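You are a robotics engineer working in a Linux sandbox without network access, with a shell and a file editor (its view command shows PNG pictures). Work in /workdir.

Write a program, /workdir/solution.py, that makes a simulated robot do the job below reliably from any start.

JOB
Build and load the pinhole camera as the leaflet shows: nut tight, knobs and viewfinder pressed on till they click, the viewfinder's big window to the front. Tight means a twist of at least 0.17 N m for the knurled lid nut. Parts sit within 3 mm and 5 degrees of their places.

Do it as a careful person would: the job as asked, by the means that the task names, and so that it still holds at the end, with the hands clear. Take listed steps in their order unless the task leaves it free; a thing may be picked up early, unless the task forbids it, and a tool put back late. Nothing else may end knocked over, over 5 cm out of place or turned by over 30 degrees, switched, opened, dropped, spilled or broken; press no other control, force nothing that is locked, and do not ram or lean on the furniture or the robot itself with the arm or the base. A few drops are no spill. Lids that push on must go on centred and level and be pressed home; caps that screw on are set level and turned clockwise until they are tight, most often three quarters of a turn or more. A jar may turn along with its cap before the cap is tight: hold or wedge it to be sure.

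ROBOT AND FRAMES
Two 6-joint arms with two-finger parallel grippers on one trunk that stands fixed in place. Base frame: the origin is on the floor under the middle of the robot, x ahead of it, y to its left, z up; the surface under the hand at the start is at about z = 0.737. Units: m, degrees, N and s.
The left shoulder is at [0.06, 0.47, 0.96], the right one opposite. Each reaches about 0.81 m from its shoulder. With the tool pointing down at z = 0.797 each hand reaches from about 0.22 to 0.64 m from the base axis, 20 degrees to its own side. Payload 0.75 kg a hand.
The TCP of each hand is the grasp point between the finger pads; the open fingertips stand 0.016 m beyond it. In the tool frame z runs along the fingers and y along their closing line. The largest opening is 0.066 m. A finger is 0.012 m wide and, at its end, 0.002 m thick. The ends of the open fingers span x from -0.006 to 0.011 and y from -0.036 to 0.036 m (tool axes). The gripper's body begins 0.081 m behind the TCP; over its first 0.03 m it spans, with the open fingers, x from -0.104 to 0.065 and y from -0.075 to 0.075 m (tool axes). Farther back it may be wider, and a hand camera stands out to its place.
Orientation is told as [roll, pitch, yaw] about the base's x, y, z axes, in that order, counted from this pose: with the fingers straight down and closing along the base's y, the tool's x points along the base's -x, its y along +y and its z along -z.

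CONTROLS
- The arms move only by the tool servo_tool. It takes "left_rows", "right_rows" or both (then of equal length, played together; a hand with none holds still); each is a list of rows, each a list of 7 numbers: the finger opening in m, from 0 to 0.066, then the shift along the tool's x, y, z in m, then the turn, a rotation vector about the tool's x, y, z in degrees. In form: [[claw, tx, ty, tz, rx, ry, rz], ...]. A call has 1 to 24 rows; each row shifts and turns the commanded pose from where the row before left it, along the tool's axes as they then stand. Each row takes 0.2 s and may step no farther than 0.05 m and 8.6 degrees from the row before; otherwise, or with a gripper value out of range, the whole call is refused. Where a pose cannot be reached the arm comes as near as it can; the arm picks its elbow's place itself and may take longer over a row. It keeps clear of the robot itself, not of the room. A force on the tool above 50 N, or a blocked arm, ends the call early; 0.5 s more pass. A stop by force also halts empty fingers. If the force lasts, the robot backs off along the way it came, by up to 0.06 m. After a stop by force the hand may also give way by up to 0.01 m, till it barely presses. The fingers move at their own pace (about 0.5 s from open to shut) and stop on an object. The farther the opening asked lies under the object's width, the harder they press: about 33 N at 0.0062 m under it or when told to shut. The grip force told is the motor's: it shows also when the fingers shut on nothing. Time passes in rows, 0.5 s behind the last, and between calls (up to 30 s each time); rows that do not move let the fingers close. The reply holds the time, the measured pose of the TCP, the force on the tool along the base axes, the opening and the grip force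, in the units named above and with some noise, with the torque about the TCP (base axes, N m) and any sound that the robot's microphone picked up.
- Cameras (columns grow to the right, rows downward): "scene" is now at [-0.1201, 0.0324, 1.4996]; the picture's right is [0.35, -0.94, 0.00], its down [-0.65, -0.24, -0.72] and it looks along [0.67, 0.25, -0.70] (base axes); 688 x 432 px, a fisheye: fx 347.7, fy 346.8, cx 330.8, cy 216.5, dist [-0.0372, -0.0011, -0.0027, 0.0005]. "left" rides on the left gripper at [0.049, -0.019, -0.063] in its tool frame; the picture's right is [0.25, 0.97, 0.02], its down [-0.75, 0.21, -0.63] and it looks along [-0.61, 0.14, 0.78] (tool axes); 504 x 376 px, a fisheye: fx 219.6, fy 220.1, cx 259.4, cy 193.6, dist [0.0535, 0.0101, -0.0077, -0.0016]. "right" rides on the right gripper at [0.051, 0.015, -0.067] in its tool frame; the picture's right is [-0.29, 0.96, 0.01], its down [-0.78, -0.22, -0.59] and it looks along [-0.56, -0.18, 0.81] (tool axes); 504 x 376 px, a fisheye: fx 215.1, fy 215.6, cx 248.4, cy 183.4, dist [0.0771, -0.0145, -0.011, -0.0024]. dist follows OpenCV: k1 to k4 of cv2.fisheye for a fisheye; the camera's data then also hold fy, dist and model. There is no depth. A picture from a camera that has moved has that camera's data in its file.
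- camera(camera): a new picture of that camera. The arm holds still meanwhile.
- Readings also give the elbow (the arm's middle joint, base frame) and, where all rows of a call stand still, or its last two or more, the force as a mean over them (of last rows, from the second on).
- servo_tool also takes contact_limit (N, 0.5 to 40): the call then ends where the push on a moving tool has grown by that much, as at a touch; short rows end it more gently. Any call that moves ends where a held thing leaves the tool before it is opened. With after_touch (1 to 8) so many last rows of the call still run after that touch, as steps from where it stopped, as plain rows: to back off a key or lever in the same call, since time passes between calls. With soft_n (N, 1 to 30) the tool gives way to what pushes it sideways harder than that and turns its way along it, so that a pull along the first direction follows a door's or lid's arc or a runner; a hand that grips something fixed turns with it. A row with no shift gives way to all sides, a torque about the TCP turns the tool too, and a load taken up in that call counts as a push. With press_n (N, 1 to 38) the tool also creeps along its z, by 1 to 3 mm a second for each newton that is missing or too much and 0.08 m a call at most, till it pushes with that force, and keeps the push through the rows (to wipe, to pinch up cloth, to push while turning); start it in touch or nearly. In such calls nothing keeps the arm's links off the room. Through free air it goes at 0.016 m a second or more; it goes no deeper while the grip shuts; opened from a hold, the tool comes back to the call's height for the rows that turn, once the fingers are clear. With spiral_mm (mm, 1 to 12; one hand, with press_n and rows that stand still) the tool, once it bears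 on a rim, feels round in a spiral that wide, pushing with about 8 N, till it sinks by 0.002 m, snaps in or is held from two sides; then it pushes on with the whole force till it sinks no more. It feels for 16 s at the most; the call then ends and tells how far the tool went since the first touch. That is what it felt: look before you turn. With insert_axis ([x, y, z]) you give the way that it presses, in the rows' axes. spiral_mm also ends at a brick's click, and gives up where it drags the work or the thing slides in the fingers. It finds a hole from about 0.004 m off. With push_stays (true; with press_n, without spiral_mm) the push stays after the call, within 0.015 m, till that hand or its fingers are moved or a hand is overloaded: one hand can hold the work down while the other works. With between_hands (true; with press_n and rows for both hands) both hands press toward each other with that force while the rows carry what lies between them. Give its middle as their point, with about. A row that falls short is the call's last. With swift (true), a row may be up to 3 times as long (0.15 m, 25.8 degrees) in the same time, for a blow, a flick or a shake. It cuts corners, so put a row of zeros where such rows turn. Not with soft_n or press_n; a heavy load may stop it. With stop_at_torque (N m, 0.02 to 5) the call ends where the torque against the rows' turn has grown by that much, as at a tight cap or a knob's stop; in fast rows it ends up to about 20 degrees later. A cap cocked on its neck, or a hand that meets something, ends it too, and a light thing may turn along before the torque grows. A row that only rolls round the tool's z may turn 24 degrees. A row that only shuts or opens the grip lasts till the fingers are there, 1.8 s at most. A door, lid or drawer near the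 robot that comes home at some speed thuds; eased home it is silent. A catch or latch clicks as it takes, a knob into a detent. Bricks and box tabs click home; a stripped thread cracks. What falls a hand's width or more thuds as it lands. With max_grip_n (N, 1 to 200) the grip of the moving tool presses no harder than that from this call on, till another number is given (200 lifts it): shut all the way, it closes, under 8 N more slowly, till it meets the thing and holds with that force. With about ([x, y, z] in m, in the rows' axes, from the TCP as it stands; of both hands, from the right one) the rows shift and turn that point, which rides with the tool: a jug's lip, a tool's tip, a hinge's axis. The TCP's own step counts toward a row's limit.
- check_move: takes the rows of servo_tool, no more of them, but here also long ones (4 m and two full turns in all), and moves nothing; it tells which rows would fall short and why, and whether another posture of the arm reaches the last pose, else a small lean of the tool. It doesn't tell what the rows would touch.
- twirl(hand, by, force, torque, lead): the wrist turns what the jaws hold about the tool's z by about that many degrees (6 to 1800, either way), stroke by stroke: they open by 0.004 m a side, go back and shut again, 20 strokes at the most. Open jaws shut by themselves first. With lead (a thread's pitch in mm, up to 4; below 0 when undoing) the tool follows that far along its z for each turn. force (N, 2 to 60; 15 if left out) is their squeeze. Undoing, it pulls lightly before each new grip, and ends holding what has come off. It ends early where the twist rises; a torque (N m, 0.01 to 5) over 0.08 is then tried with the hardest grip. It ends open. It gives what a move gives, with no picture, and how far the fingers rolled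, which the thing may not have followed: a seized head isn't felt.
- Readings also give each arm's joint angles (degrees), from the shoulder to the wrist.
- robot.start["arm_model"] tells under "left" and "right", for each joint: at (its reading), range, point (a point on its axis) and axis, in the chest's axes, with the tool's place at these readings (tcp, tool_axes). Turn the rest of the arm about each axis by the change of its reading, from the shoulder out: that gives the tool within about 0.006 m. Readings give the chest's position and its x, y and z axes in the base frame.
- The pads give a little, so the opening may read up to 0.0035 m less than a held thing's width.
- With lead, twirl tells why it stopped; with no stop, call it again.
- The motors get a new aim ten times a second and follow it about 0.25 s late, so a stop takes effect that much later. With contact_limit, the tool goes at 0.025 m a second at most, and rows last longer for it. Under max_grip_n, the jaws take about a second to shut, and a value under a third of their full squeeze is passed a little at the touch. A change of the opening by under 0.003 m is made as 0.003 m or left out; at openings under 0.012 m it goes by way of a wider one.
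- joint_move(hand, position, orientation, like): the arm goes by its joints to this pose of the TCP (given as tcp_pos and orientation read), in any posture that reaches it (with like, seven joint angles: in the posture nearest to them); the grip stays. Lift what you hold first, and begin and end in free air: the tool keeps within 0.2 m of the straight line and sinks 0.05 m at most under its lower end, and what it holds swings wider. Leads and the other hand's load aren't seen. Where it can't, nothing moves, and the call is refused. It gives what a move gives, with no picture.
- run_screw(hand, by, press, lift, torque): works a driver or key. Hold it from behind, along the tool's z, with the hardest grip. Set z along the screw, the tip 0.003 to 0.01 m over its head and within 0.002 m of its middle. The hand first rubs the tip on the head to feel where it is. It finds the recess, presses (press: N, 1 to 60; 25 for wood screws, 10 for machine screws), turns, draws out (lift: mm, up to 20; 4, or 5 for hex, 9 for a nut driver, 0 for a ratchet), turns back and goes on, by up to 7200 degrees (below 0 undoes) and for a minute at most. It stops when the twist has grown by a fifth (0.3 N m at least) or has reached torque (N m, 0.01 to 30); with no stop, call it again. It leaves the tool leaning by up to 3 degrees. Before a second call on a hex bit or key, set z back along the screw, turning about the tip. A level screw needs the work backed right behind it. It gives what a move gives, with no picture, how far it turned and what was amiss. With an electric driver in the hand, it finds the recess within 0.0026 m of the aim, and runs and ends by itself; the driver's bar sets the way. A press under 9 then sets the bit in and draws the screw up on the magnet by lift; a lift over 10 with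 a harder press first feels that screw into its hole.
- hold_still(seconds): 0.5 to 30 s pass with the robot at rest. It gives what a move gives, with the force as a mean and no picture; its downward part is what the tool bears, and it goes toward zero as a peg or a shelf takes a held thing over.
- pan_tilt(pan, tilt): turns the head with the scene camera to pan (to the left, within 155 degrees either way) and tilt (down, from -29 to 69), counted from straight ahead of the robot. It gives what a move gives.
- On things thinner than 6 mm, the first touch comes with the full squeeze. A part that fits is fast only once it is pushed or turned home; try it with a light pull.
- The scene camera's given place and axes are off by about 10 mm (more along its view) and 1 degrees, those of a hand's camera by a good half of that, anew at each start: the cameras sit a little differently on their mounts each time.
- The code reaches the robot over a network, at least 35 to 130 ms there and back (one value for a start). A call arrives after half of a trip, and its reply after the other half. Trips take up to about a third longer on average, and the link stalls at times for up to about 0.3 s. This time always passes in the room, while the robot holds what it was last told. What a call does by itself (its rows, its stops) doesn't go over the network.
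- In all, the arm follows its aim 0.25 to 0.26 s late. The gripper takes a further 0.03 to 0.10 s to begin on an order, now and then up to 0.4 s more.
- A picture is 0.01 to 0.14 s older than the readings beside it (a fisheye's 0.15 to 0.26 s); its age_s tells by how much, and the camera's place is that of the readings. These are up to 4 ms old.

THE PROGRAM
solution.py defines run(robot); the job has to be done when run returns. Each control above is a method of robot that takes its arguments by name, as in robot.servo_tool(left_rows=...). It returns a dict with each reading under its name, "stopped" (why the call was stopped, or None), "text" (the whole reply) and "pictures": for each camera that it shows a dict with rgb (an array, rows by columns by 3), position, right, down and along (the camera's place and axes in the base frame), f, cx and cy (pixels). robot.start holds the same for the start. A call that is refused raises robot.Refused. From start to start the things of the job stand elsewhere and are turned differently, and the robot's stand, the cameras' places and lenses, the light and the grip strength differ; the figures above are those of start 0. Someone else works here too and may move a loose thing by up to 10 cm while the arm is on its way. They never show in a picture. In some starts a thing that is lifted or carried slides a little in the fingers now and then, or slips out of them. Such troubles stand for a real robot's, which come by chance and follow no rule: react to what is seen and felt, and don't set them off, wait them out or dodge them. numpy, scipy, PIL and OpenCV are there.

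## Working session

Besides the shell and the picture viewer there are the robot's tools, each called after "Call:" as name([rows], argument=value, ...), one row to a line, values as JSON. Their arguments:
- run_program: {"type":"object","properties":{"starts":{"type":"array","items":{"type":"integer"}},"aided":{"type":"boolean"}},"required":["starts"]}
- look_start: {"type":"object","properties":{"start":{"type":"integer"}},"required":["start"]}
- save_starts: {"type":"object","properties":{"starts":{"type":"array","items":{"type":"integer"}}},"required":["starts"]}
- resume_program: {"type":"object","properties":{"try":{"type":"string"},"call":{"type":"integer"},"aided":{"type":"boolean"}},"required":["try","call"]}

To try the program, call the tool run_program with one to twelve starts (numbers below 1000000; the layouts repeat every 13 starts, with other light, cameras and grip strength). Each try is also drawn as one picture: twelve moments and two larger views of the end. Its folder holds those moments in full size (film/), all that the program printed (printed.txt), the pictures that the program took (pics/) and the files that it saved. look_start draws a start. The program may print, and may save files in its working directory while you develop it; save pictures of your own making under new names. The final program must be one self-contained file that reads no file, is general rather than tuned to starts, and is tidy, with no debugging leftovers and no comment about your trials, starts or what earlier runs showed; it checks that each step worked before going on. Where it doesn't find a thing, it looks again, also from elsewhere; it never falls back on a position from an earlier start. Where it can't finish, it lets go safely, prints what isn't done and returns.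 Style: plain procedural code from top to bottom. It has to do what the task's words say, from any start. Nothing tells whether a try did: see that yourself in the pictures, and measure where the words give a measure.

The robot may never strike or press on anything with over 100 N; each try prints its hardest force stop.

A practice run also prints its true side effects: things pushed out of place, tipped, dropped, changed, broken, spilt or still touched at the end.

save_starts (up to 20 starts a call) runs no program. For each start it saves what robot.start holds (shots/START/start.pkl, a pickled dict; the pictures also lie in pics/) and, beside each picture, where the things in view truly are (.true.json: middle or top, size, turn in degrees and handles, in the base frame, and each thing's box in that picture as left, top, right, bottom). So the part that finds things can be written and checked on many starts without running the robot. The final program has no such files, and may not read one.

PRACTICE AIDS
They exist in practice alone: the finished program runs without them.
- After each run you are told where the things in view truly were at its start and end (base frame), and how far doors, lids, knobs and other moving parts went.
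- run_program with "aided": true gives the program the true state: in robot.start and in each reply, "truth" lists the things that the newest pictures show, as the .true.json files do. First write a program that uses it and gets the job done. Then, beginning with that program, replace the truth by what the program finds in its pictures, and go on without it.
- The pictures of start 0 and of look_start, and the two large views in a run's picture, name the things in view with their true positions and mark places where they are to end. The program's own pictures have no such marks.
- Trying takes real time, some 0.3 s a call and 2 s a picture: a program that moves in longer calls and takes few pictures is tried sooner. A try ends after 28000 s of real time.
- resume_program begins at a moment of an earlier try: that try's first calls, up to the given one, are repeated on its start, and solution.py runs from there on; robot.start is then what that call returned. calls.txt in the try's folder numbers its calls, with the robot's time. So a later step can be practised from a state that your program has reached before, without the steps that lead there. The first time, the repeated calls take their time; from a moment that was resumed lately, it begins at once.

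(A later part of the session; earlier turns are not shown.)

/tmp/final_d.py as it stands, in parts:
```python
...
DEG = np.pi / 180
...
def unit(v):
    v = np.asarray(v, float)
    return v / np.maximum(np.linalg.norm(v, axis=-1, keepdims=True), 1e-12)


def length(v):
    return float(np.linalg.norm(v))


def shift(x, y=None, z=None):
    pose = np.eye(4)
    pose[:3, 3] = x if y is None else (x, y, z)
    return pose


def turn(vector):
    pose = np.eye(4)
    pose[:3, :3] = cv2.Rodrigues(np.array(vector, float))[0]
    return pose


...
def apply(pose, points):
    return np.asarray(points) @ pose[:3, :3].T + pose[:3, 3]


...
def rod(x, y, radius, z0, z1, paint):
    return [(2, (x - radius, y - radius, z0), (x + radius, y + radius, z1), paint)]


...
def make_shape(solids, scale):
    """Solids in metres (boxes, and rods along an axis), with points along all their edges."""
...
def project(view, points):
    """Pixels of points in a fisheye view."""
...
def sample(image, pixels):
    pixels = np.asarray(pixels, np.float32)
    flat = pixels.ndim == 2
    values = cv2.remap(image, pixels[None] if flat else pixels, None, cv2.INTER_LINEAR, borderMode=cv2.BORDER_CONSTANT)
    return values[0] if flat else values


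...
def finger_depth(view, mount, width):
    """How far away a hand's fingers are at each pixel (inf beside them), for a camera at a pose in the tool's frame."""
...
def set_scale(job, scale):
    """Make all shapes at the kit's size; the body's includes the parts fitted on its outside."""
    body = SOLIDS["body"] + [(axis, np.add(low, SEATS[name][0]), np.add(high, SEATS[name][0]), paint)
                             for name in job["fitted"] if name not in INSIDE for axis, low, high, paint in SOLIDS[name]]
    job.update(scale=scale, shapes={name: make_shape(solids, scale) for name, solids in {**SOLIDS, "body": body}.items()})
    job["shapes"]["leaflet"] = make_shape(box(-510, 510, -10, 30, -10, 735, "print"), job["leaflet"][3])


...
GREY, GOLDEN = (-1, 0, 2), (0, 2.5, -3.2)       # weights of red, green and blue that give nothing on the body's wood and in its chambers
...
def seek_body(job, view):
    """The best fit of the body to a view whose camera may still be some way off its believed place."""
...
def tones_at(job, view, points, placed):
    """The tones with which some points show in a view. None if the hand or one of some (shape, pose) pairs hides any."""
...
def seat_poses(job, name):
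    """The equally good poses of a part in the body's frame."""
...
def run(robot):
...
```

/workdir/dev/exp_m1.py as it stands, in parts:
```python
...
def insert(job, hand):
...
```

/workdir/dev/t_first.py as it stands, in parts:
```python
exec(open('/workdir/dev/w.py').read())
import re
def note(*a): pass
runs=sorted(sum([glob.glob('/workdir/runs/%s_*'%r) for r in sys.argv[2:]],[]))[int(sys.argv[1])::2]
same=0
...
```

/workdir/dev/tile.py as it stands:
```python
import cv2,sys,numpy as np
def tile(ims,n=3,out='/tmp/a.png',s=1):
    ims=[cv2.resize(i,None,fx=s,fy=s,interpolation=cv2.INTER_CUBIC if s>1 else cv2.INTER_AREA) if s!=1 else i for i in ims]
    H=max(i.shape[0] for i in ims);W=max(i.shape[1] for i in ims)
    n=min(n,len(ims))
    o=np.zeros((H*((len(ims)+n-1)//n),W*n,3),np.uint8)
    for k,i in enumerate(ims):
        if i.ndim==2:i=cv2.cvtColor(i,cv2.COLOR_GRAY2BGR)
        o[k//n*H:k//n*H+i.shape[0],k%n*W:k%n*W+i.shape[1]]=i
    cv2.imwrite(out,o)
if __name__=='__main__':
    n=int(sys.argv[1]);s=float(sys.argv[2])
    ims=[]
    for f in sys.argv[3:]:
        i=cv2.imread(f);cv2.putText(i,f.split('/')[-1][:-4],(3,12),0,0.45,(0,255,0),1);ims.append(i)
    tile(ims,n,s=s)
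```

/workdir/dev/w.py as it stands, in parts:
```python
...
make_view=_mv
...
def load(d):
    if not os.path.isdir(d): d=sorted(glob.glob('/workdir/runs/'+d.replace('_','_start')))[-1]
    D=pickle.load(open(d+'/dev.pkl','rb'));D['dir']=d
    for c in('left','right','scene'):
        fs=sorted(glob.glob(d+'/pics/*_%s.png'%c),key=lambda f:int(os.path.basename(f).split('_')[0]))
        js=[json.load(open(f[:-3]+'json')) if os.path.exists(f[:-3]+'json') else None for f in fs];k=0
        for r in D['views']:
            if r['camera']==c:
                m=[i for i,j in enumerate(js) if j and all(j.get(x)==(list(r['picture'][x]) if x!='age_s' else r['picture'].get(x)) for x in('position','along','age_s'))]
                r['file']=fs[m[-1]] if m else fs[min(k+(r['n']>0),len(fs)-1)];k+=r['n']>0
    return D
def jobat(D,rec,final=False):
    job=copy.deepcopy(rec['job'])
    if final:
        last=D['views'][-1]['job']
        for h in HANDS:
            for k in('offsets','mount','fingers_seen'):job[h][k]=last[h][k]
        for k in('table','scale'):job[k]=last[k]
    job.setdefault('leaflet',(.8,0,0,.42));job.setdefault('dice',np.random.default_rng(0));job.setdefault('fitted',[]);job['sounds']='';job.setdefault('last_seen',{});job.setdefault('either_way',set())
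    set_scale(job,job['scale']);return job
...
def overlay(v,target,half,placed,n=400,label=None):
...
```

View /tmp/a.png

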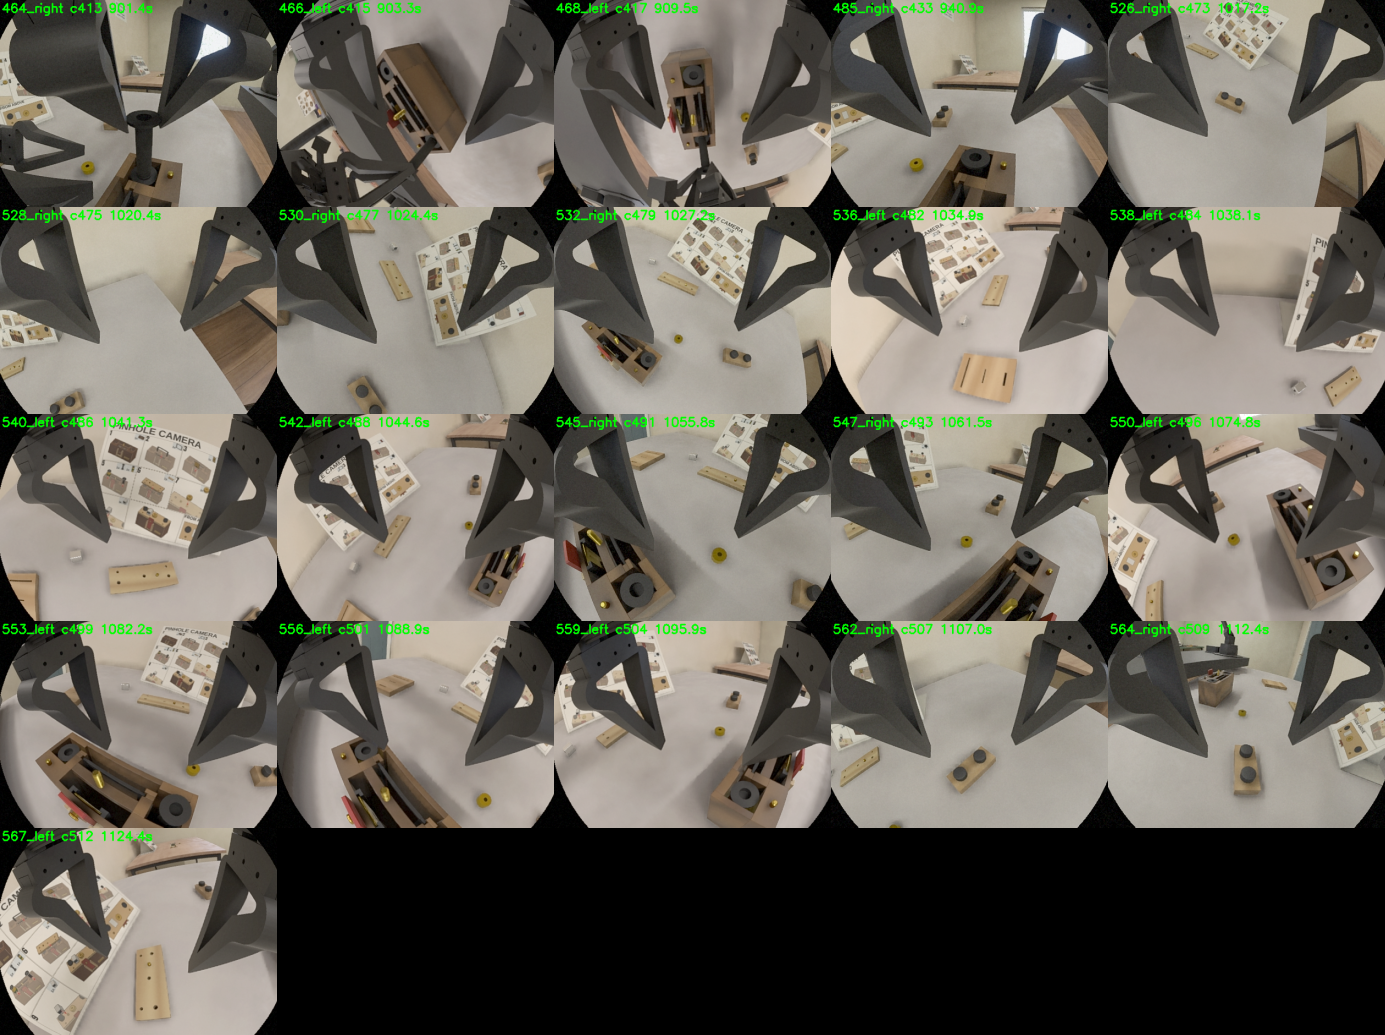

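```bash
cd /workdir && cat > dev/seq.py <<'E'
# seq.py RUN_START t0 t1 [step]: the program's pictures between two robot times
import sys,glob,os,cv2,numpy as np
sys.path.insert(0,'/workdir/dev')
from tile import tile
d='/workdir/runs/'+sys.argv[1].replace('_','_start')
calls=[l.split() for l in open(d+'/calls.txt') if 'camera' in l]
fs=sorted([f for f in glob.glob(d+'/pics/*.png') if not os.path.basename(f).startswith('000')],key=lambda f:int(os.path.basename(f).split('_')[0]))
sel=[(c,f) for c,f in zip(calls,fs) if float(sys.argv[2])<=float(c[1])<=float(sys.argv[3])][::int(sys.argv[4]) if len(sys.argv)>4 else 1]
print(len(calls),len(fs),len(sel))
ims=[]
for c,f in sel[:30]:
    i=cv2.imread(f)[::-1,::-1];i=(255*(i/255.)**.65).astype(np.uint8).copy()
    cv2.putText(i,'%s c%s %ss'%(os.path.basename(f)[:-4],c[0],c[1]),(3,22),0,.75,(0,255,0),2);ims.append(i)
tile(ims,5,s=.55)
E
python3 dev/seq.py 056_136 900 1130
```

```text
595 595 21
```

View /tmp/a.png

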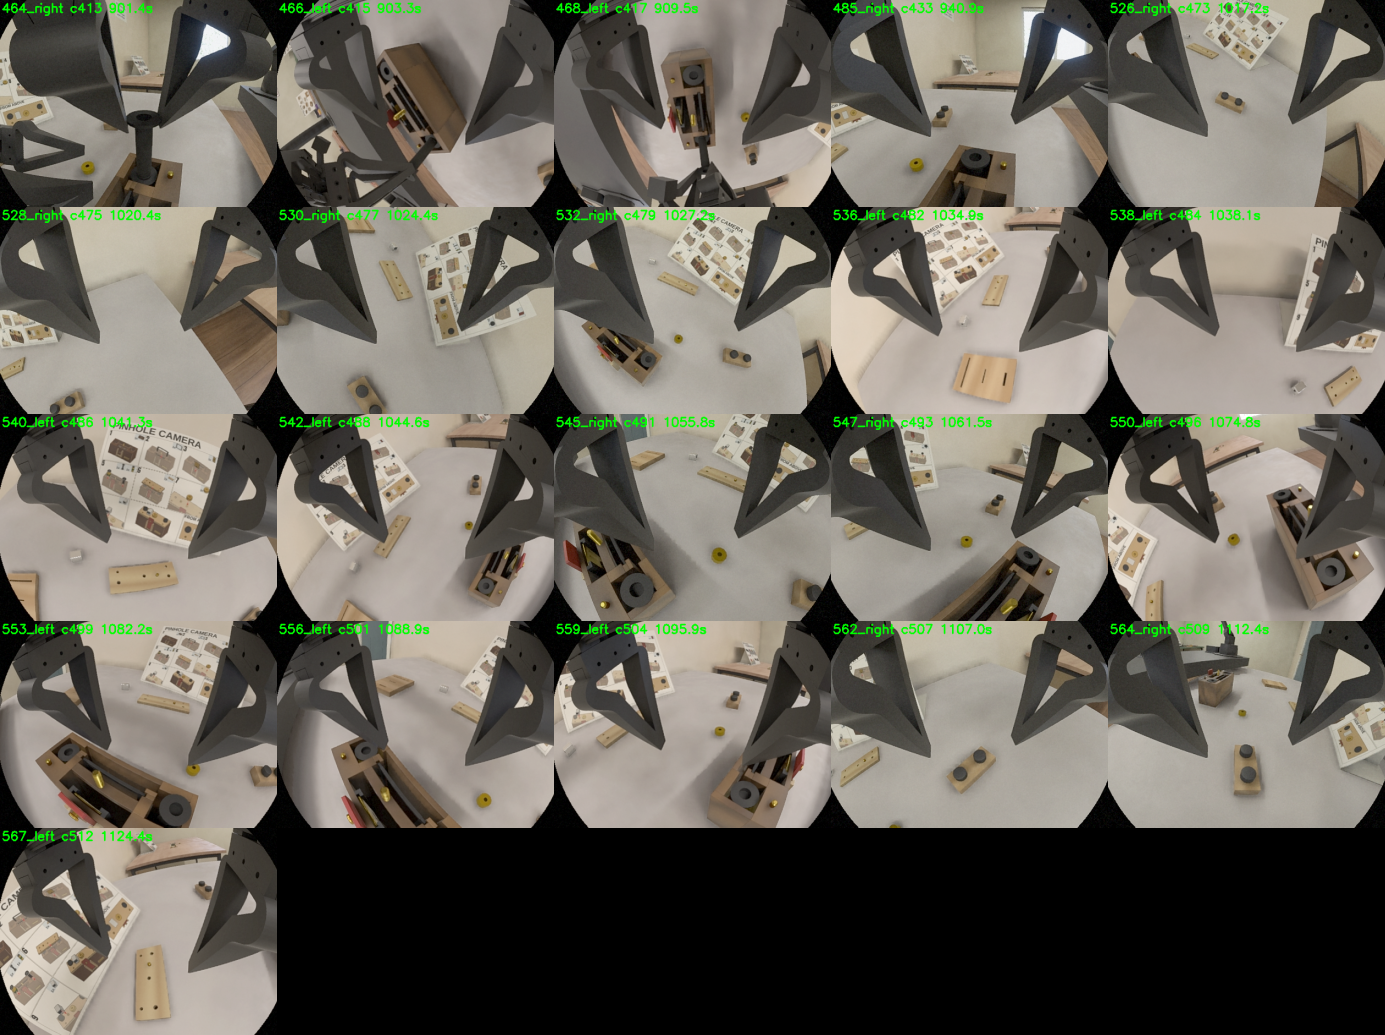

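```bash
cd /workdir && cat src/j_seat.py | sed -n 1,30p; sed -n '/^def sink/,$p' src/j_seat.py; grep -n "^def sink" src/*.py; grep -n "^def " src/j_seat.py
```

```text
# ---------------------------------------------------------------- guiding a held part into its seat

def likeliest(fits, pose, steps, weight):
    """The best of some fits, counting against each how many steps it lies from the expected pose."""
    return max(fits, key=lambda fit: fit["share"] - weight * length(np.linalg.solve(steps, gap(pose, fit["pose"]))) ** 2)


def body_in(job, view):
    """The body's pose as one view shows it, or None."""
    body = job["places"]["body"]
    steps = freedom(body, (3, 3, 2), (0.5, 0.5, 2), TOP * MM * Z)
    close_by = fit_edges([view], job["shapes"]["body"], body, steps, surroundings(job, "body"), (4, 3, 2))
    found = likeliest([refit(job, [view], "body", body, steps), close_by], body, steps, 0.006)
    return found["pose"] if found["share"] > SEEN and found["count"] * found["share"] > 70 else None


def against_body(job, hand, views):
    """Place the body by some views, and shift each view so that it agrees with that place. Needs two views that show it.

    If none of two or more does, the body is taken as missing."""
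    before = job["places"]["body"]
    seen = [(view, body) for view in views if view for body in [body_in(job, view)] if body is not None]
    if not seen and sum(view is not None for view in views) > 1:
        forget(job, "body")
    if len(seen) < 2:
        return []
    weights = [10 if view["camera"] == hand else 1 for view, _ in seen]
    job["places"]["body"] = moved(before, np.average([gap(before, body) for _, body in seen], 0, weights))
    return [{**view, "pose": job["places"]["body"] @ inv(body) @ view["pose"]} for view, body in seen]

src/d_arm.py:242:def sink(job, hand, depth):
3:def likeliest(fits, pose, steps, weight):
8:def body_in(job, view):
17:def against_body(job, hand, views):
32:def sight(job, hand, point):
56:def tool_for(job, hand, seat, height):
61:def rub(job, hand, goal, point, spread, depth, tries=10):
75:def feel_in(job, hand, goal, height, spread):
90:def fish_out(job, name):
120:def off_seat(job, hand, seat):
125:def clicked(job):
130:def enter(job, hand, seat):
159:def seen_in(job, hand, seat, mouth, entry):
169:def lower(job, hand, seat, height):
181:def touch_top(job, hand, name, tool):
193:def press(job, hand, most):
206:def clearing_lift(job, hand):
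211:def stays_over_body(job, hand):
221:def tamp(job, hand, name, tool):
239:def drop_in(job, hand, seat, drop):
256:def push_home(job, name):
268:def lay_on(job, hand, seat):
```

```bash
cd /workdir && sed -n '/^def push_home/,/^def [a-z_]*(job, hand, seat/p' src/j_seat.py; awk '$4=="camera"{if($1-l>14)print l,$1,$2; l=$1}' runs/056_start136/calls.txt | tr '\n' ';'
```

```text
def push_home(job, name):
    """Push down a part that has fallen into its own seat. Gives whether it is felt to be home."""
    seat = job["places"]["body"] @ seat_poses(job, name)[0]
    raised = {**job, "places": {**job["places"], name: shift(0.02 * Z) @ seat}}
    plan = plan_grasp(raised, name, lambda _, grasp: 9 * lean_of(seat @ grasp["pose"]))
    if not plan:
        return False
    hand, tool = plan["hand"], seat @ plan["pose"]
    over = make_way(job, hand) and travel(job, hand, angles_for(job, hand, shift(0.05 * Z) @ tool))
    return over and update_place(job, [snap(job, hand)], "body") and tamp(job, hand, name, tool) <= 0


def lay_on(job, hand, seat):
149 177 403.1;272 298 652.8;385 402 876.0;417 433 940.9;433 473 1017.2;1600 1617 4371.0;1704 1727 4593.1;1727 1780 4664.1;1780 1828 4727.9;1828 1876 4791.5;1876 1921 4848.8;1921 1939 4885.9;2040 2060 5129.6;
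```

```bash
cd /workdir && sed -n '56,88p;120,275p' src/j_seat.py; sed -n 236,246p src/d_arm.py; grep -n "^SEATS" -A16 src/*.py | cut -d- -f3-; sed -n '417,474p' runs/056_start136/calls.txt | awk '{printf "%s:%s:%s ",$1,$2,substr($4,1,3)}'
```

```text
def tool_for(job, hand, seat, height):
    """The tool pose that holds the part at a height over its seat."""
    return job["places"]["body"] @ shift(height * Z) @ seat @ inv(job[hand]["held"])


def rub(job, hand, goal, point, spread, depth, tries=10):
    """Bear lightly on what is under a point of the tool and rub about till it has sunk by a depth. Gives whether it has."""
    sink(job, hand, landing(job, hand, goal, point)[0] + depth + 2.3 * MM)
    for attempt in range(tries + 1):
        height, miss, slopes = landing(job, hand, goal, point)
        note("   rub", height / MM, (miss / UNITS)[[0, 1, 5]], job[hand]["torques"][1])
        if height < -depth or attempt == tries:
            return height < -depth
        step = wrist_step(slopes, miss + job["dice"].uniform(-1.7, 1.7, 6) * spread * (1 + attempt / 10) * (1, 1, 0, 0, 0, 20))
        step += np.sign(step) * job["dice"].uniform(0.1 * DEG, 0.35 * DEG, 6)
        step[1] = -(height + depth + 2.3 * MM + 0.2 * MM * attempt) / slopes[2, 1]
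        drive(job, hand, [job[hand]["q"] + step], joints=step != 0, free=False)


def feel_in(job, hand, goal, height, spread):
    """Land the held part from a height on the mouth of its seat, a few times till it drops in. Gives whether it did.

    A reel swivels in the fingers when its foot is dragged, so it is rubbed less."""
    point, rubs = job[hand]["held"][:3, 3], 2 if job[hand]["holds"] in REELS else 8
    for number in range(3):
        aim = moved(goal, job["dice"].normal(size=6) * spread * min(0.4 + number, 2) * (1, 1, 0, 0, 0, 5))
        settle(job, hand, aim, point, 0.5 * MM, height, 0.5 * height, 18)
        note("   hover", landing(job, hand, goal, point)[0] / MM, landing(job, hand, goal, point)[1] / UNITS)
        if rub(job, hand, aim, point, spread, 2.2 * MM, rubs):
            return True
        sink(job, hand, landing(job, hand, goal, point)[0] - height)
    return False

def off_seat(job, hand, seat):
    """The step from its seat to where the held part is, in the body's axes."""
    return gap(seat, inv(job["places"]["body"]) @ tool_pose(job, hand) @ job[hand]["held"])


def clicked(job):
    """Whether the part in work has been heard to click home, and not to pop out since."""
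    return max(job["sounds"].rfind("snap"), job["sounds"].rfind("click")) > job["sounds"].rfind("pop")


def enter(job, hand, seat):
    """Carry the held part to its seat, or lift it out of that, and get its foot in. Gives whether it is seen or heard to be in."""
    arm, name = job[hand], job[hand]["holds"]
    entries = np.array(SEATS[name][1]) * job["scale"] * MM
    mouth = apply(job["places"]["body"], seat[:3, 3] + (entries[0] + 0.008) * Z)
    job["sounds"] = ""
    for attempt in range(4):
        off = off_seat(job, hand, seat)
        if length(off[:2]) < 0.015 and not rise(job, hand, entries[0] + 0.012 - off[2]) and name == "nut":
            return relax(job, hand)                     # its thread has caught already
        make_way(job, hand)
        if not travel(job, hand, angles_for(job, hand, tool_for(job, hand, seat, entries[0] + 0.014), 5 * DEG)) or not still_holds(job, hand):
            break
        settle(job, hand, tool_for(job, hand, seat, entries[0]), arm["held"][:3, 3], 3 * MM, 11 * MM, 4 * MM)
        if sight(job, hand, mouth):
            if best_seating(job, hand, name, grasp_of(job, hand), 5 * DEG)[1] is None:
                break
            settle(job, hand, tool_for(job, hand, seat, entries[0]), arm["held"][:3, 3], 2 * MM, 10 * MM, 4 * MM)
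            if all(feel_in(job, hand, tool_for(job, hand, seat, entry), height * MM, (0.3 + 0.2 * attempt) * MM)
                   for entry, height in zip(entries, (6, 4.2))):
                sink(job, hand, off_seat(job, hand, seat)[2] - entries[-1] + 7 * MM)
                if name in PRESSED_ON and clicked(job) or seen_in(job, hand, seat, mouth, entries[-1]):
                    return True
        if "body" not in job["places"] or attempt == 3:
            forget(job, "body")
            break
    return False


def seen_in(job, hand, seat, mouth, entry):
    """Whether a new look shows the held part in line with its seat and well below the height at which it enters."""
    sight(job, hand, mouth)
    if "body" not in job["places"] or not still_holds(job, hand):
        return False
    off = off_seat(job, hand, seat)
    note("  entered", off / UNITS, entry / MM)
    return length(off[:2]) < 4 * MM and length(off[3:5]) < 6 * DEG and off[2] < entry - min(3.5 * MM, 0.3 * entry)


def lower(job, hand, seat, height):
    """Slide the held part down to a height over its seat, rubbing where it sticks. Gives whether it got there."""
    start = off_seat(job, hand, seat)[2]
    for level in np.linspace(start, height, int(abs(start - height) / 0.011) + 2)[1:]:
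        glide(job, hand, tool_for(job, hand, seat, level), 0.003, free=False)
        note("  lower", level / MM, off_seat(job, hand, seat) / UNITS, job[hand]["torques"][1])
        if off_seat(job, hand, seat)[2] > level + 5 * MM:
            if not rub(job, hand, tool_for(job, hand, seat, level + 5 * MM), job[hand]["held"][:3, 3], 0.5 * MM, 0):
                return False
    return True


def touch_top(job, hand, name, tool):
    """Set the fingertips lightly on a part that was let go in its seat. Gives their pose if the part were just too high."""
    top = np.array(SEATS[name][0]) * job["scale"] * MM + (job["shapes"][name]["high"] + 3.5 * MM) * Z
    aside = 16 * MM * np.sign(apply(inv(job["places"]["body"]), SHOULDER[hand])[0]) * X * (name == "mask")
    lowest = PAD - 5 * MM * np.clip(6 * tool[2, 0], -1, 1) * X
    goal = shift(apply(job["places"]["body"], top + aside) - apply(tool, lowest)) @ tool
    glide(job, hand, shift(7 * MM * Z) @ goal, 0.004, free=False)
    settle(job, hand, goal, PAD, MM, 6 * MM, 4 * MM, 6)
    sink(job, hand, landing(job, hand, goal, PAD)[0] + 4 * MM)
    return goal


def press(job, hand, most):
    """Push straight down with the fingertips, harder and harder, till something clicks or a force is read. Then ease off."""
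    arm = job[hand]
    start = arm["aim_q"]
    lead = -arm_jacobian(hand, arm["q"] + arm["offsets"], PAD)[2] / STIFFNESS
    for force in range(3, most + 6, 3):
        went = send(job, hand, [start + lead * force] * 3, 0.006)
        note("   press", force, job["reading"].get(hand + "_mean force"), apply(inv(job["places"]["body"]) @ tool_pose(job, hand), PAD) / MM)
        if clicked(job) or not went or job["reading"][hand + "_mean force"][2] > most:
            break
    send(job, hand, [start + lead] * 3, 0.006)


def clearing_lift(job, hand):
    """How far the fingertips have to rise to be well clear of the body."""
    return max(0.02, below_stud(job, apply(tool_pose(job, hand), PAD)[2]))


def stays_over_body(job, hand):
    """Check the body's place from where a hand is. If it has gone, find it and return the hand over it. Gives whether it is there."""
    if update_place(job, [snap(job, hand)], "body"):
        return True
    over = inv(job["places"]["body"]) @ tool_pose(job, hand)
    forget(job, "body")
    back = bring_body(job) and make_way(job, hand) and travel(job, hand, angles_for(job, hand, job["places"]["body"] @ over, 5 * DEG))
    return back and update_place(job, [snap(job, hand)], "body")


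def tamp(job, hand, name, tool):
    """Push a part that was let go in its seat down with the fingertips. Gives by how much its top is felt to be too high."""
    set_claw(job, hand, 0 if name in SLIDES else 0.014)
    for leeway, force in ((0, 0), (MM, 0), (MM, 12)):
        goal = touch_top(job, hand, name, tool)
        if force:
            press(job, hand, force)
        if landing(job, hand, goal, PAD)[0] > leeway:
            rub(job, hand, goal, PAD, MM, -leeway, 6)
        proud = landing(job, hand, goal, PAD)[0] - leeway
        note("  tamp", proud / MM)
        rise(job, hand, clearing_lift(job, hand))
        if proud <= 0:
            break
    set_claw(job, hand, OPEN)
    return proud


def drop_in(job, hand, seat, drop):
    """Lower a slide or a reel that has entered, let it go just over its seat and see that it is down."""
    arm, name = job[hand], job[hand]["holds"]
    if not lower(job, hand, seat, drop + 2 * MM):
        return False
    tool = tool_for(job, hand, seat, drop)
    if name in REELS:
        settle(job, hand, tool, apply(arm["held"], job["shapes"][name]["high"] * Z), 0.5 * MM, MM, 2 * MM)
    let_go(job, hand, clearing_lift(job, hand))
    if not stays_over_body(job, hand) or name in job["places"]:
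        return False
    proud = tamp(job, hand, name, tool)
    if proud > 0:
        job["places"][name] = job["places"]["body"] @ shift((proud + 4.5 * MM) * Z) @ seat
    return proud <= 0


def push_home(job, name):
    """Push down a part that has fallen into its own seat. Gives whether it is felt to be home."""
    seat = job["places"]["body"] @ seat_poses(job, name)[0]
    raised = {**job, "places": {**job["places"], name: shift(0.02 * Z) @ seat}}
    plan = plan_grasp(raised, name, lambda _, grasp: 9 * lean_of(seat @ grasp["pose"]))
    if not plan:
        return False
    hand, tool = plan["hand"], seat @ plan["pose"]
    over = make_way(job, hand) and travel(job, hand, angles_for(job, hand, shift(0.05 * Z) @ tool))
    return over and update_place(job, [snap(job, hand)], "body") and tamp(job, hand, name, tool) <= 0


def lay_on(job, hand, seat):
    """Let the lid, once it has entered, down onto the rim, or the nut onto its thread, and leave it there."""
    height, tries = (6.5 * MM, 3) if job[hand]["holds"] == "nut" else (3.3 * MM, 10)
    if rub(job, hand, tool_for(job, hand, seat, height), job[hand]["held"][:3, 3], 0.5 * MM, 0, tries) or job[hand]["holds"] == "nut":
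        let_go(job, hand)
    return not job[hand]["holds"]
        step = step * min(0.85, 4 * DEG / (np.abs(step).max() + 1e-9)) * (np.abs(step) > least)
        if attempt == tries or not drive(job, hand, [job[hand]["q"] + step], joints=step != 0):
            break
    return False


def sink(job, hand, depth):
    """Lower the tool with the shoulder alone. Where something stops it, it bears on that with half a newton per mm left."""
    arm = job[hand]
    step = np.eye(6)[1] * -depth / arm_jacobian(hand, arm["q"] + arm["offsets"])[2, 1]
    return drive(job, hand, [arm["q"] + step], 0.004, step != 0, False)
src/h_grasp.py:21:SEATS = {       # in the leaflet's order: place on the body (mm), heights over it at which the part enters (mm), equal ways round
    "mask": ((0, 9.5, 6), [66], 2), "plate": ((0, -21.5, 6), [66], 2), "shutter": ((0, -30.55, 20), [52, 42], 1),
    "film": ((-56.1, 6, 6), [66], 24), "spool": ((56.1, 6, 6), [66], 24), "lid": ((0, 0, TOP), [19, 5.7], 1),
    "nut": ((0, -2.5, TOP + LID), [11], 24), "knob": ((-56.05, 5.9, TOP + LID - 15), [15], 24),
    "second knob": ((56.05, 5.9, TOP + LID - 15), [15], 24), "finder": ((-29, 0, TOP + LID), [6], 1),
}
INSIDE = ("mask", "plate", "film", "spool")
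DROPPED_IN = (*INSIDE, "shutter")               # these slide the last of their way by their own weight
PRESSED_ON = ("knob", "second knob", "finder")
MOST_LEAN = 52 * DEG


def lean_of(pose):
    return angle_between(pose[:3, 2], -Z)


def all_grasps(job, name):
417:909.5:cam 418:915.4:ser 419:918.4:ser 420:920.5:ser 421:922.8:ser 422:925.4:ser 423:927.6:ser 424:929.0:ser 425:930.4:ser 426:931.8:ser 427:933.2:ser 428:934.6:ser 429:936.0:ser 430:937.2:ser 431:939.6:ser 432:940.8:ser 433:940.9:cam 434:942.3:ser 435:946.5:ser 436:947.9:ser 437:949.7:ser 438:951.1:ser 439:952.5:ser 440:953.9:ser 441:955.3:ser 442:956.7:ser 443:958.1:ser 444:959.5:ser 445:962.7:ser 446:967.0:ser 447:968.4:ser 448:969.8:ser 449:971.8:ser 450:973.4:ser 451:974.8:ser 452:976.1:ser 453:977.6:ser 454:979.0:ser 455:980.4:ser 456:981.8:ser 457:985.0:ser 458:989.2:ser 459:990.6:ser 460:992.4:ser 461:993.8:ser 462:995.0:ser 463:996.6:ser 464:998.0:ser 465:999.4:ser 466:1000.8:ser 467:1002.2:ser 468:1003.6:ser 469:1005.0:ser 470:1008.2:ser 471:1009.6:ser 472:1017.1:ser 473:1017.2:cam 474:1020.3:ser 
```

```bash
cd /workdir && python3 dev/seq.py 056_136 4270 4440
```

```text
595 595 14
```

View /tmp/a.png

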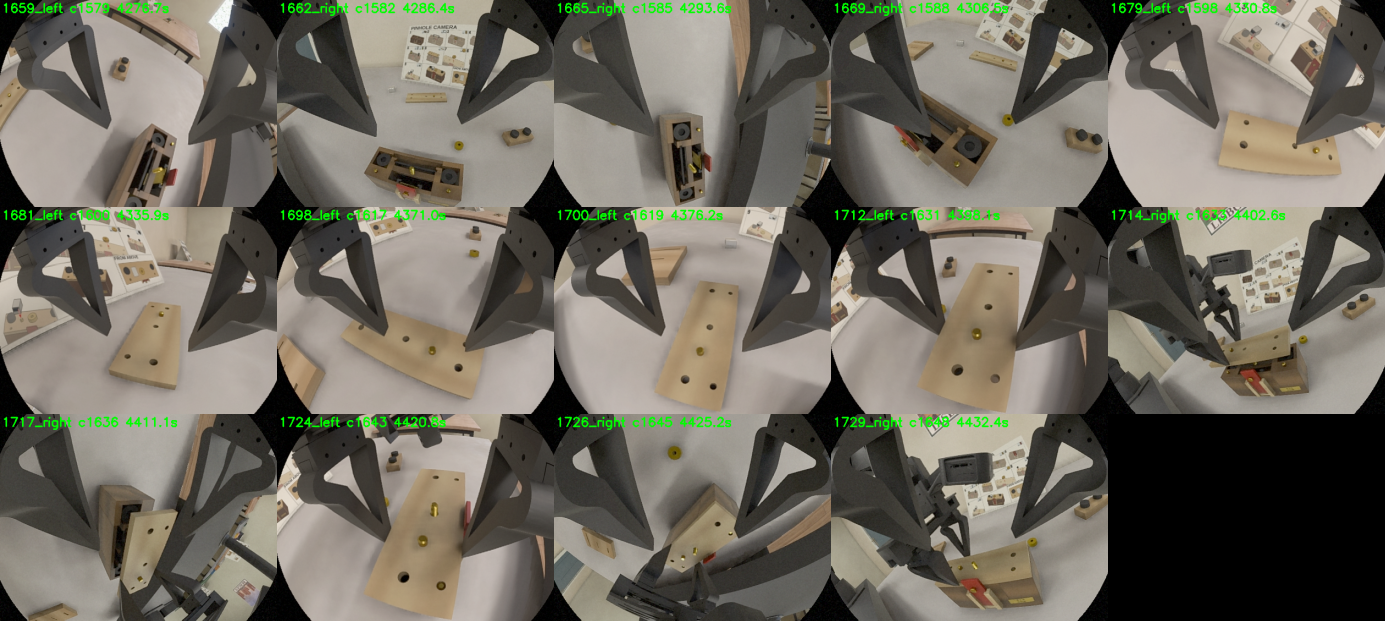

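```bash
cd /workdir && cat > dev/raw.py <<'E'
exec(open('/workdir/dev/w.py').read())
def note(*a): pass
def rawrun(run,like):
    d='/workdir/runs/'+run.replace('_','_start')
    D=pickle.load(open('/workdir/runs/'+like.replace('_','_start')+'/dev.pkl','rb'));job=jobat(D,D['views'][-1])
    calls=[l.split() for l in open(d+'/calls.txt') if 'camera' in l]
    fs=sorted([f for f in glob.glob(d+'/pics/*.png') if not os.path.basename(f).startswith('000')],key=lambda f:int(os.path.basename(f).split('_')[0]))
    return job,[(int(c[0]),float(c[1]),f) for c,f in zip(calls,fs)]
def rawview(job,f):
    j=json.load(open(f[:-3]+'json'));cam=f[:-4].split('_')[-1];j['rgb']=np.ascontiguousarray(cv2.imread(f)[...,::-1])
    job[cam]['fingers_seen']=False;v=make_view(job,cam,j)
    v['free']*=np.isinf(finger_depth(v,job[cam]['mount'],.066));v['n']=os.path.basename(f)[:-4];return v
E
cat > /tmp/t2.py <<'E'
exec(open('/workdir/dev/raw.py').read())
job,P=rawrun('056_136','052_201');job['fitted']=['mask','plate','shutter','film'];set_scale(job,job['scale'])
B=shift(.337,-.003,job['table'])@turn(Z*-77*DEG);ims=[]
for c,t,f in P:
    if not (c==433 or 473<c<720 or 1570<c<1590): continue
    j=json.load(open(f[:-3]+'json'));e=np.array(j['position'])-apply(B,.08*Z)
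    if c not in(433,1588) and not(length(e)<.25 and unit(-e)@j['along']>.8): continue
    v=rawview(job,f);job['places']={'body':B};r=seek_body(job,v)
    if r['share']<.55: continue
    job['places']['body']=r['pose'];out=[]
    for name in ('spool','film'):
      for proud in (0,.006):
        round_top = np.array([(0.72 * np.cos(angle), 0.72 * np.sin(angle), 0.99) for angle in np.arange(0, 360, 15) * DEG])
        top = apply(job["places"]["body"] @ seat_poses(job, name)[0], round_top * job["shapes"][name]["high"] + proud * Z)
        col=sample(v["image"], project(v, top));out.append('%.3f%s'%(np.percentile(col@GREY,30),' ' if tones_at(job,v,top,[]) is not None else 'h'))
    print(c,v['n'],'%.2f'%r['share'],out,np.median(col,0))
    s=r['pose']@seat_poses(job,'spool')[0]
    ims.append(overlay(v,apply(s,.064*Z),.03,[(make_shape(rod(0,0,12.45,60,62,'black'),job['scale']),s,[])],230,'%d'%c))
tile(ims[:18],6)
E
python3 /tmp/t2.py
```

```text
433 485_right 0.86 ['0.009 ', '0.035 ', '0.000h', '0.000h'] [0. 0. 0.]
479 532_right 0.75 ['0.141 ', '0.134 ', '0.242h', '0.244h'] [0.26 0.26 0.25]
496 550_left 0.64 ['0.010 ', '0.049 ', '0.328 ', '0.319 '] [0.32 0.32 0.32]
499 553_left 0.85 ['0.012 ', '0.075 ', '0.239 ', '-0.025 '] [0.16 0.16 0.16]
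501 556_left 0.77 ['0.000h', '0.000h', '0.270 ', '0.200 '] [0.22 0.23 0.24]
504 559_left 0.67 ['0.191h', '0.191h', '0.294 ', '0.280 '] [0.28 0.28 0.29]
538 595_left 0.79 ['0.002 ', '0.049 ', '0.000h', '0.000h'] [0. 0. 0.]
540 597_left 0.79 ['0.045 ', '0.035 ', '0.344 ', '0.006 '] [0.16 0.16 0.16]
543 600_right 0.84 ['-0.002 ', '0.041 ', '0.174 ', '0.096 '] [0.18 0.17 0.17]
546 603_right 0.79 ['0.261h', '0.264h', '0.299 ', '-0.041 '] [0.09 0.06 0.05]
554 611_right 0.63 ['0.092 ', '0.099 ', '0.217h', '0.205h'] [0.23 0.24 0.23]
566 624_left 0.74 ['0.092 ', '0.030 ', '0.304h', '-0.022h'] [0.08 0.05 0.03]
568 626_left 0.76 ['0.023 ', '0.031 ', '0.223h', '-0.003h'] [0.1  0.1  0.09]
571 629_left 0.79 ['0.024h', '0.032h', '0.000h', '0.000h'] [0.13 0.14 0.14]
584 642_left 0.71 ['0.002 ', '0.038 ', '0.233h', '0.232h'] [0.29 0.29 0.27]
587 645_left 0.90 ['0.009 ', '0.053 ', '0.253 ', '0.079 '] [0.23 0.22 0.2 ]
607 666_left 0.85 ['-0.006 ', '0.030 ', '0.269 ', '0.265 '] [0.26 0.26 0.26]
609 668_left 0.83 ['0.001 ', '0.036 ', '0.315 ', '0.310 '] [0.32 0.32 0.32]
613 673_right 0.79 ['0.005 ', '0.045 ', '0.195 ', '0.168 '] [0.21 0.2  0.2 ]
615 675_right 0.81 ['0.000h', '0.000h', '0.290 ', '0.103 '] [0.22 0.22 0.21]
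623 683_right 0.67 ['0.049 ', '0.130 ', '0.205h', '0.207h'] [0.25 0.25 0.24]
638 698_right 0.67 ['0.266 ', '0.272h', '0.354 ', '-0.002 '] [0.17 0.14 0.12]
641 701_left 0.75 ['0.024 ', '0.042 ', '0.256h', '0.250h'] [0.29 0.29 0.28]
644 705_left 0.89 ['0.017 ', '0.066 ', '0.251 ', '0.156 '] [0.24 0.24 0.24]
652 713_left 0.69 ['0.078 ', '0.055 ', '0.302 ', '0.128 '] [0.33 0.33 0.32]
654 715_left 0.74 ['0.034h', '0.050h', '0.273 ', '0.255 '] [0.26 0.26 0.27]
684 746_left 0.75 ['-0.001 ', '0.053 ', '0.245 ', '0.234 '] [0.24 0.24 0.24]
687 749_left 0.74 ['0.000 ', '0.047 ', '0.332 ', '0.301 '] [0.32 0.33 0.32]
691 753_right 0.86 ['0.003 ', '0.040 ', '0.182 ', '0.087 '] [0.2  0.18 0.17]
694 756_right 0.83 ['0.251 ', '0.198 ', '0.244 ', '0.072 '] [0.16 0.17 0.16]
703 766_right 0.72 ['0.103 ', '0.104 ', '0.241h', '0.244h'] [0.27 0.27 0.26]
1576 1656_left 0.76 ['0.207 ', '-0.005 ', '0.247 ', '0.234 '] [0.24 0.24 0.24]
1579 1659_left 0.77 ['0.278 ', '0.110 ', '0.000h', '0.000h'] [0.12 0.11 0.1 ]
1582 1662_right 0.83 ['0.191 ', '0.173 ', '0.186 ', '0.181 '] [0.21 0.2  0.2 ]
1585 1665_right 0.79 ['0.265 ', '0.255 ', '0.265 ', '0.044 '] [0.13 0.13 0.13]
1588 1669_right 0.79 ['0.195 ', '0.174 ', '0.131h', '0.143h'] [0.24 0.25 0.24]
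```

View /tmp/a.png

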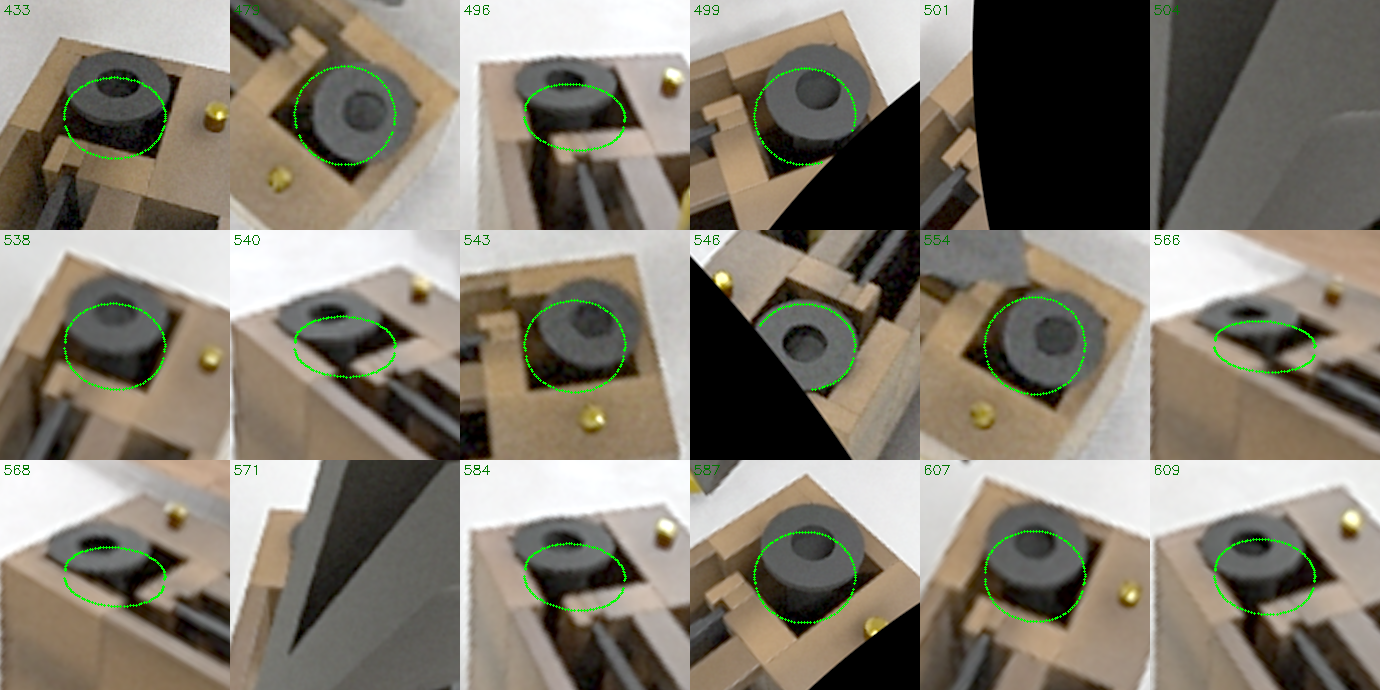

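```bash
cd /workdir && for s in 136 137 143; do echo -n "$s: "; awk '$4=="camera"{if($1-l>5)printf "%d-%d@%d ",l,$1,$2; l=$1}' runs/056_start$s/calls.txt; echo; done; python3 dev/seq.py 056_137 690 900
```

```text
136: 0-6@11 78-87@205 87-100@234 131-140@338 140-146@356 149-177@403 180-190@435 190-198@449 203-211@474 219-229@514 232-242@544 242-248@556 256-264@589 272-298@652 301-311@685 311-317@695 322-336@739 342-355@776 361-371@813 371-379@828 385-402@876 417-433@940 433-473@1017 1509-1520@4116 1588-1598@4330 1600-1617@4371 1619-1631@4398 1636-1643@4420 1648-1655@4446 1660-1669@4479 1685-1692@4530 1704-1727@4593 1727-1780@4664 1780-1828@4727 1828-1876@4791 1876-1921@4848 1921-1939@4885 1941-1949@4905 1958-1968@4942 1974-1985@4979 1989-2000@5009 2009-2015@5040 2020-2031@5074 2040-2060@5129 2062-2075@5159 2081-2094@5193 2099-2113@5229 
137: 0-6@11 103-110@283 127-133@348 155-171@446 173-184@468 184-200@502 235-245@619 253-268@663 271-282@696 282-289@709 580-592@1505 600-618@1557 621-631@1592 631-638@1606 646-657@1642 665-692@1709 695-705@1739 705-712@1751 719-730@1796 730-736@1809 740-760@1845 765-783@1897 783-792@1913 799-814@1959 821-830@1987 835-851@2030 851-859@2045 864-878@2085 884-903@2135 908-915@2163 919-929@2193 935-950@2228 954-961@2251 968-975@2279 975-995@2309 995-1044@2373 1044-1092@2435 1092-1142@2499 1142-1167@2529 1167-1184@2565 1186-1199@2588 1209-1224@2631 1229-1243@2667 1248-1258@2696 1267-1280@2736 1285-1292@2762 1298-1306@2788 1311-1325@2825 1335-1348@2876 1354-1364@2906 1369-1383@2943 
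143: 0-6@11 82-93@226 93-106@253 137-146@354 154-173@404 176-185@433 185-192@446 197-205@472 213-232@526 235-245@561 245-253@577 262-270@612 278-302@673 305-315@706 315-321@717 326-337@754 342-358@788 363-373@819 373-379@830 383-392@863 399-416@904 422-439@949 439-448@966 454-474@1025 476-488@1053 493-507@1088 512-519@1114 524-542@1166 671-689@1528 691-701@1552 707-720@1590 725-732@1619 740-747@1652 747-768@1682 768-822@1754 822-873@1821 873-927@1892 927-953@1923 953-972@1958 974-986@1990 988-1003@2024 1009-1019@2053 1024-1030@2076 1045-1056@2129 1061-1073@2172 1075-1091@2212 1097-1112@2247 1117-1127@2276 1135-1144@2314 1150-1156@2338 1161-1170@2365 
281 281 26
```

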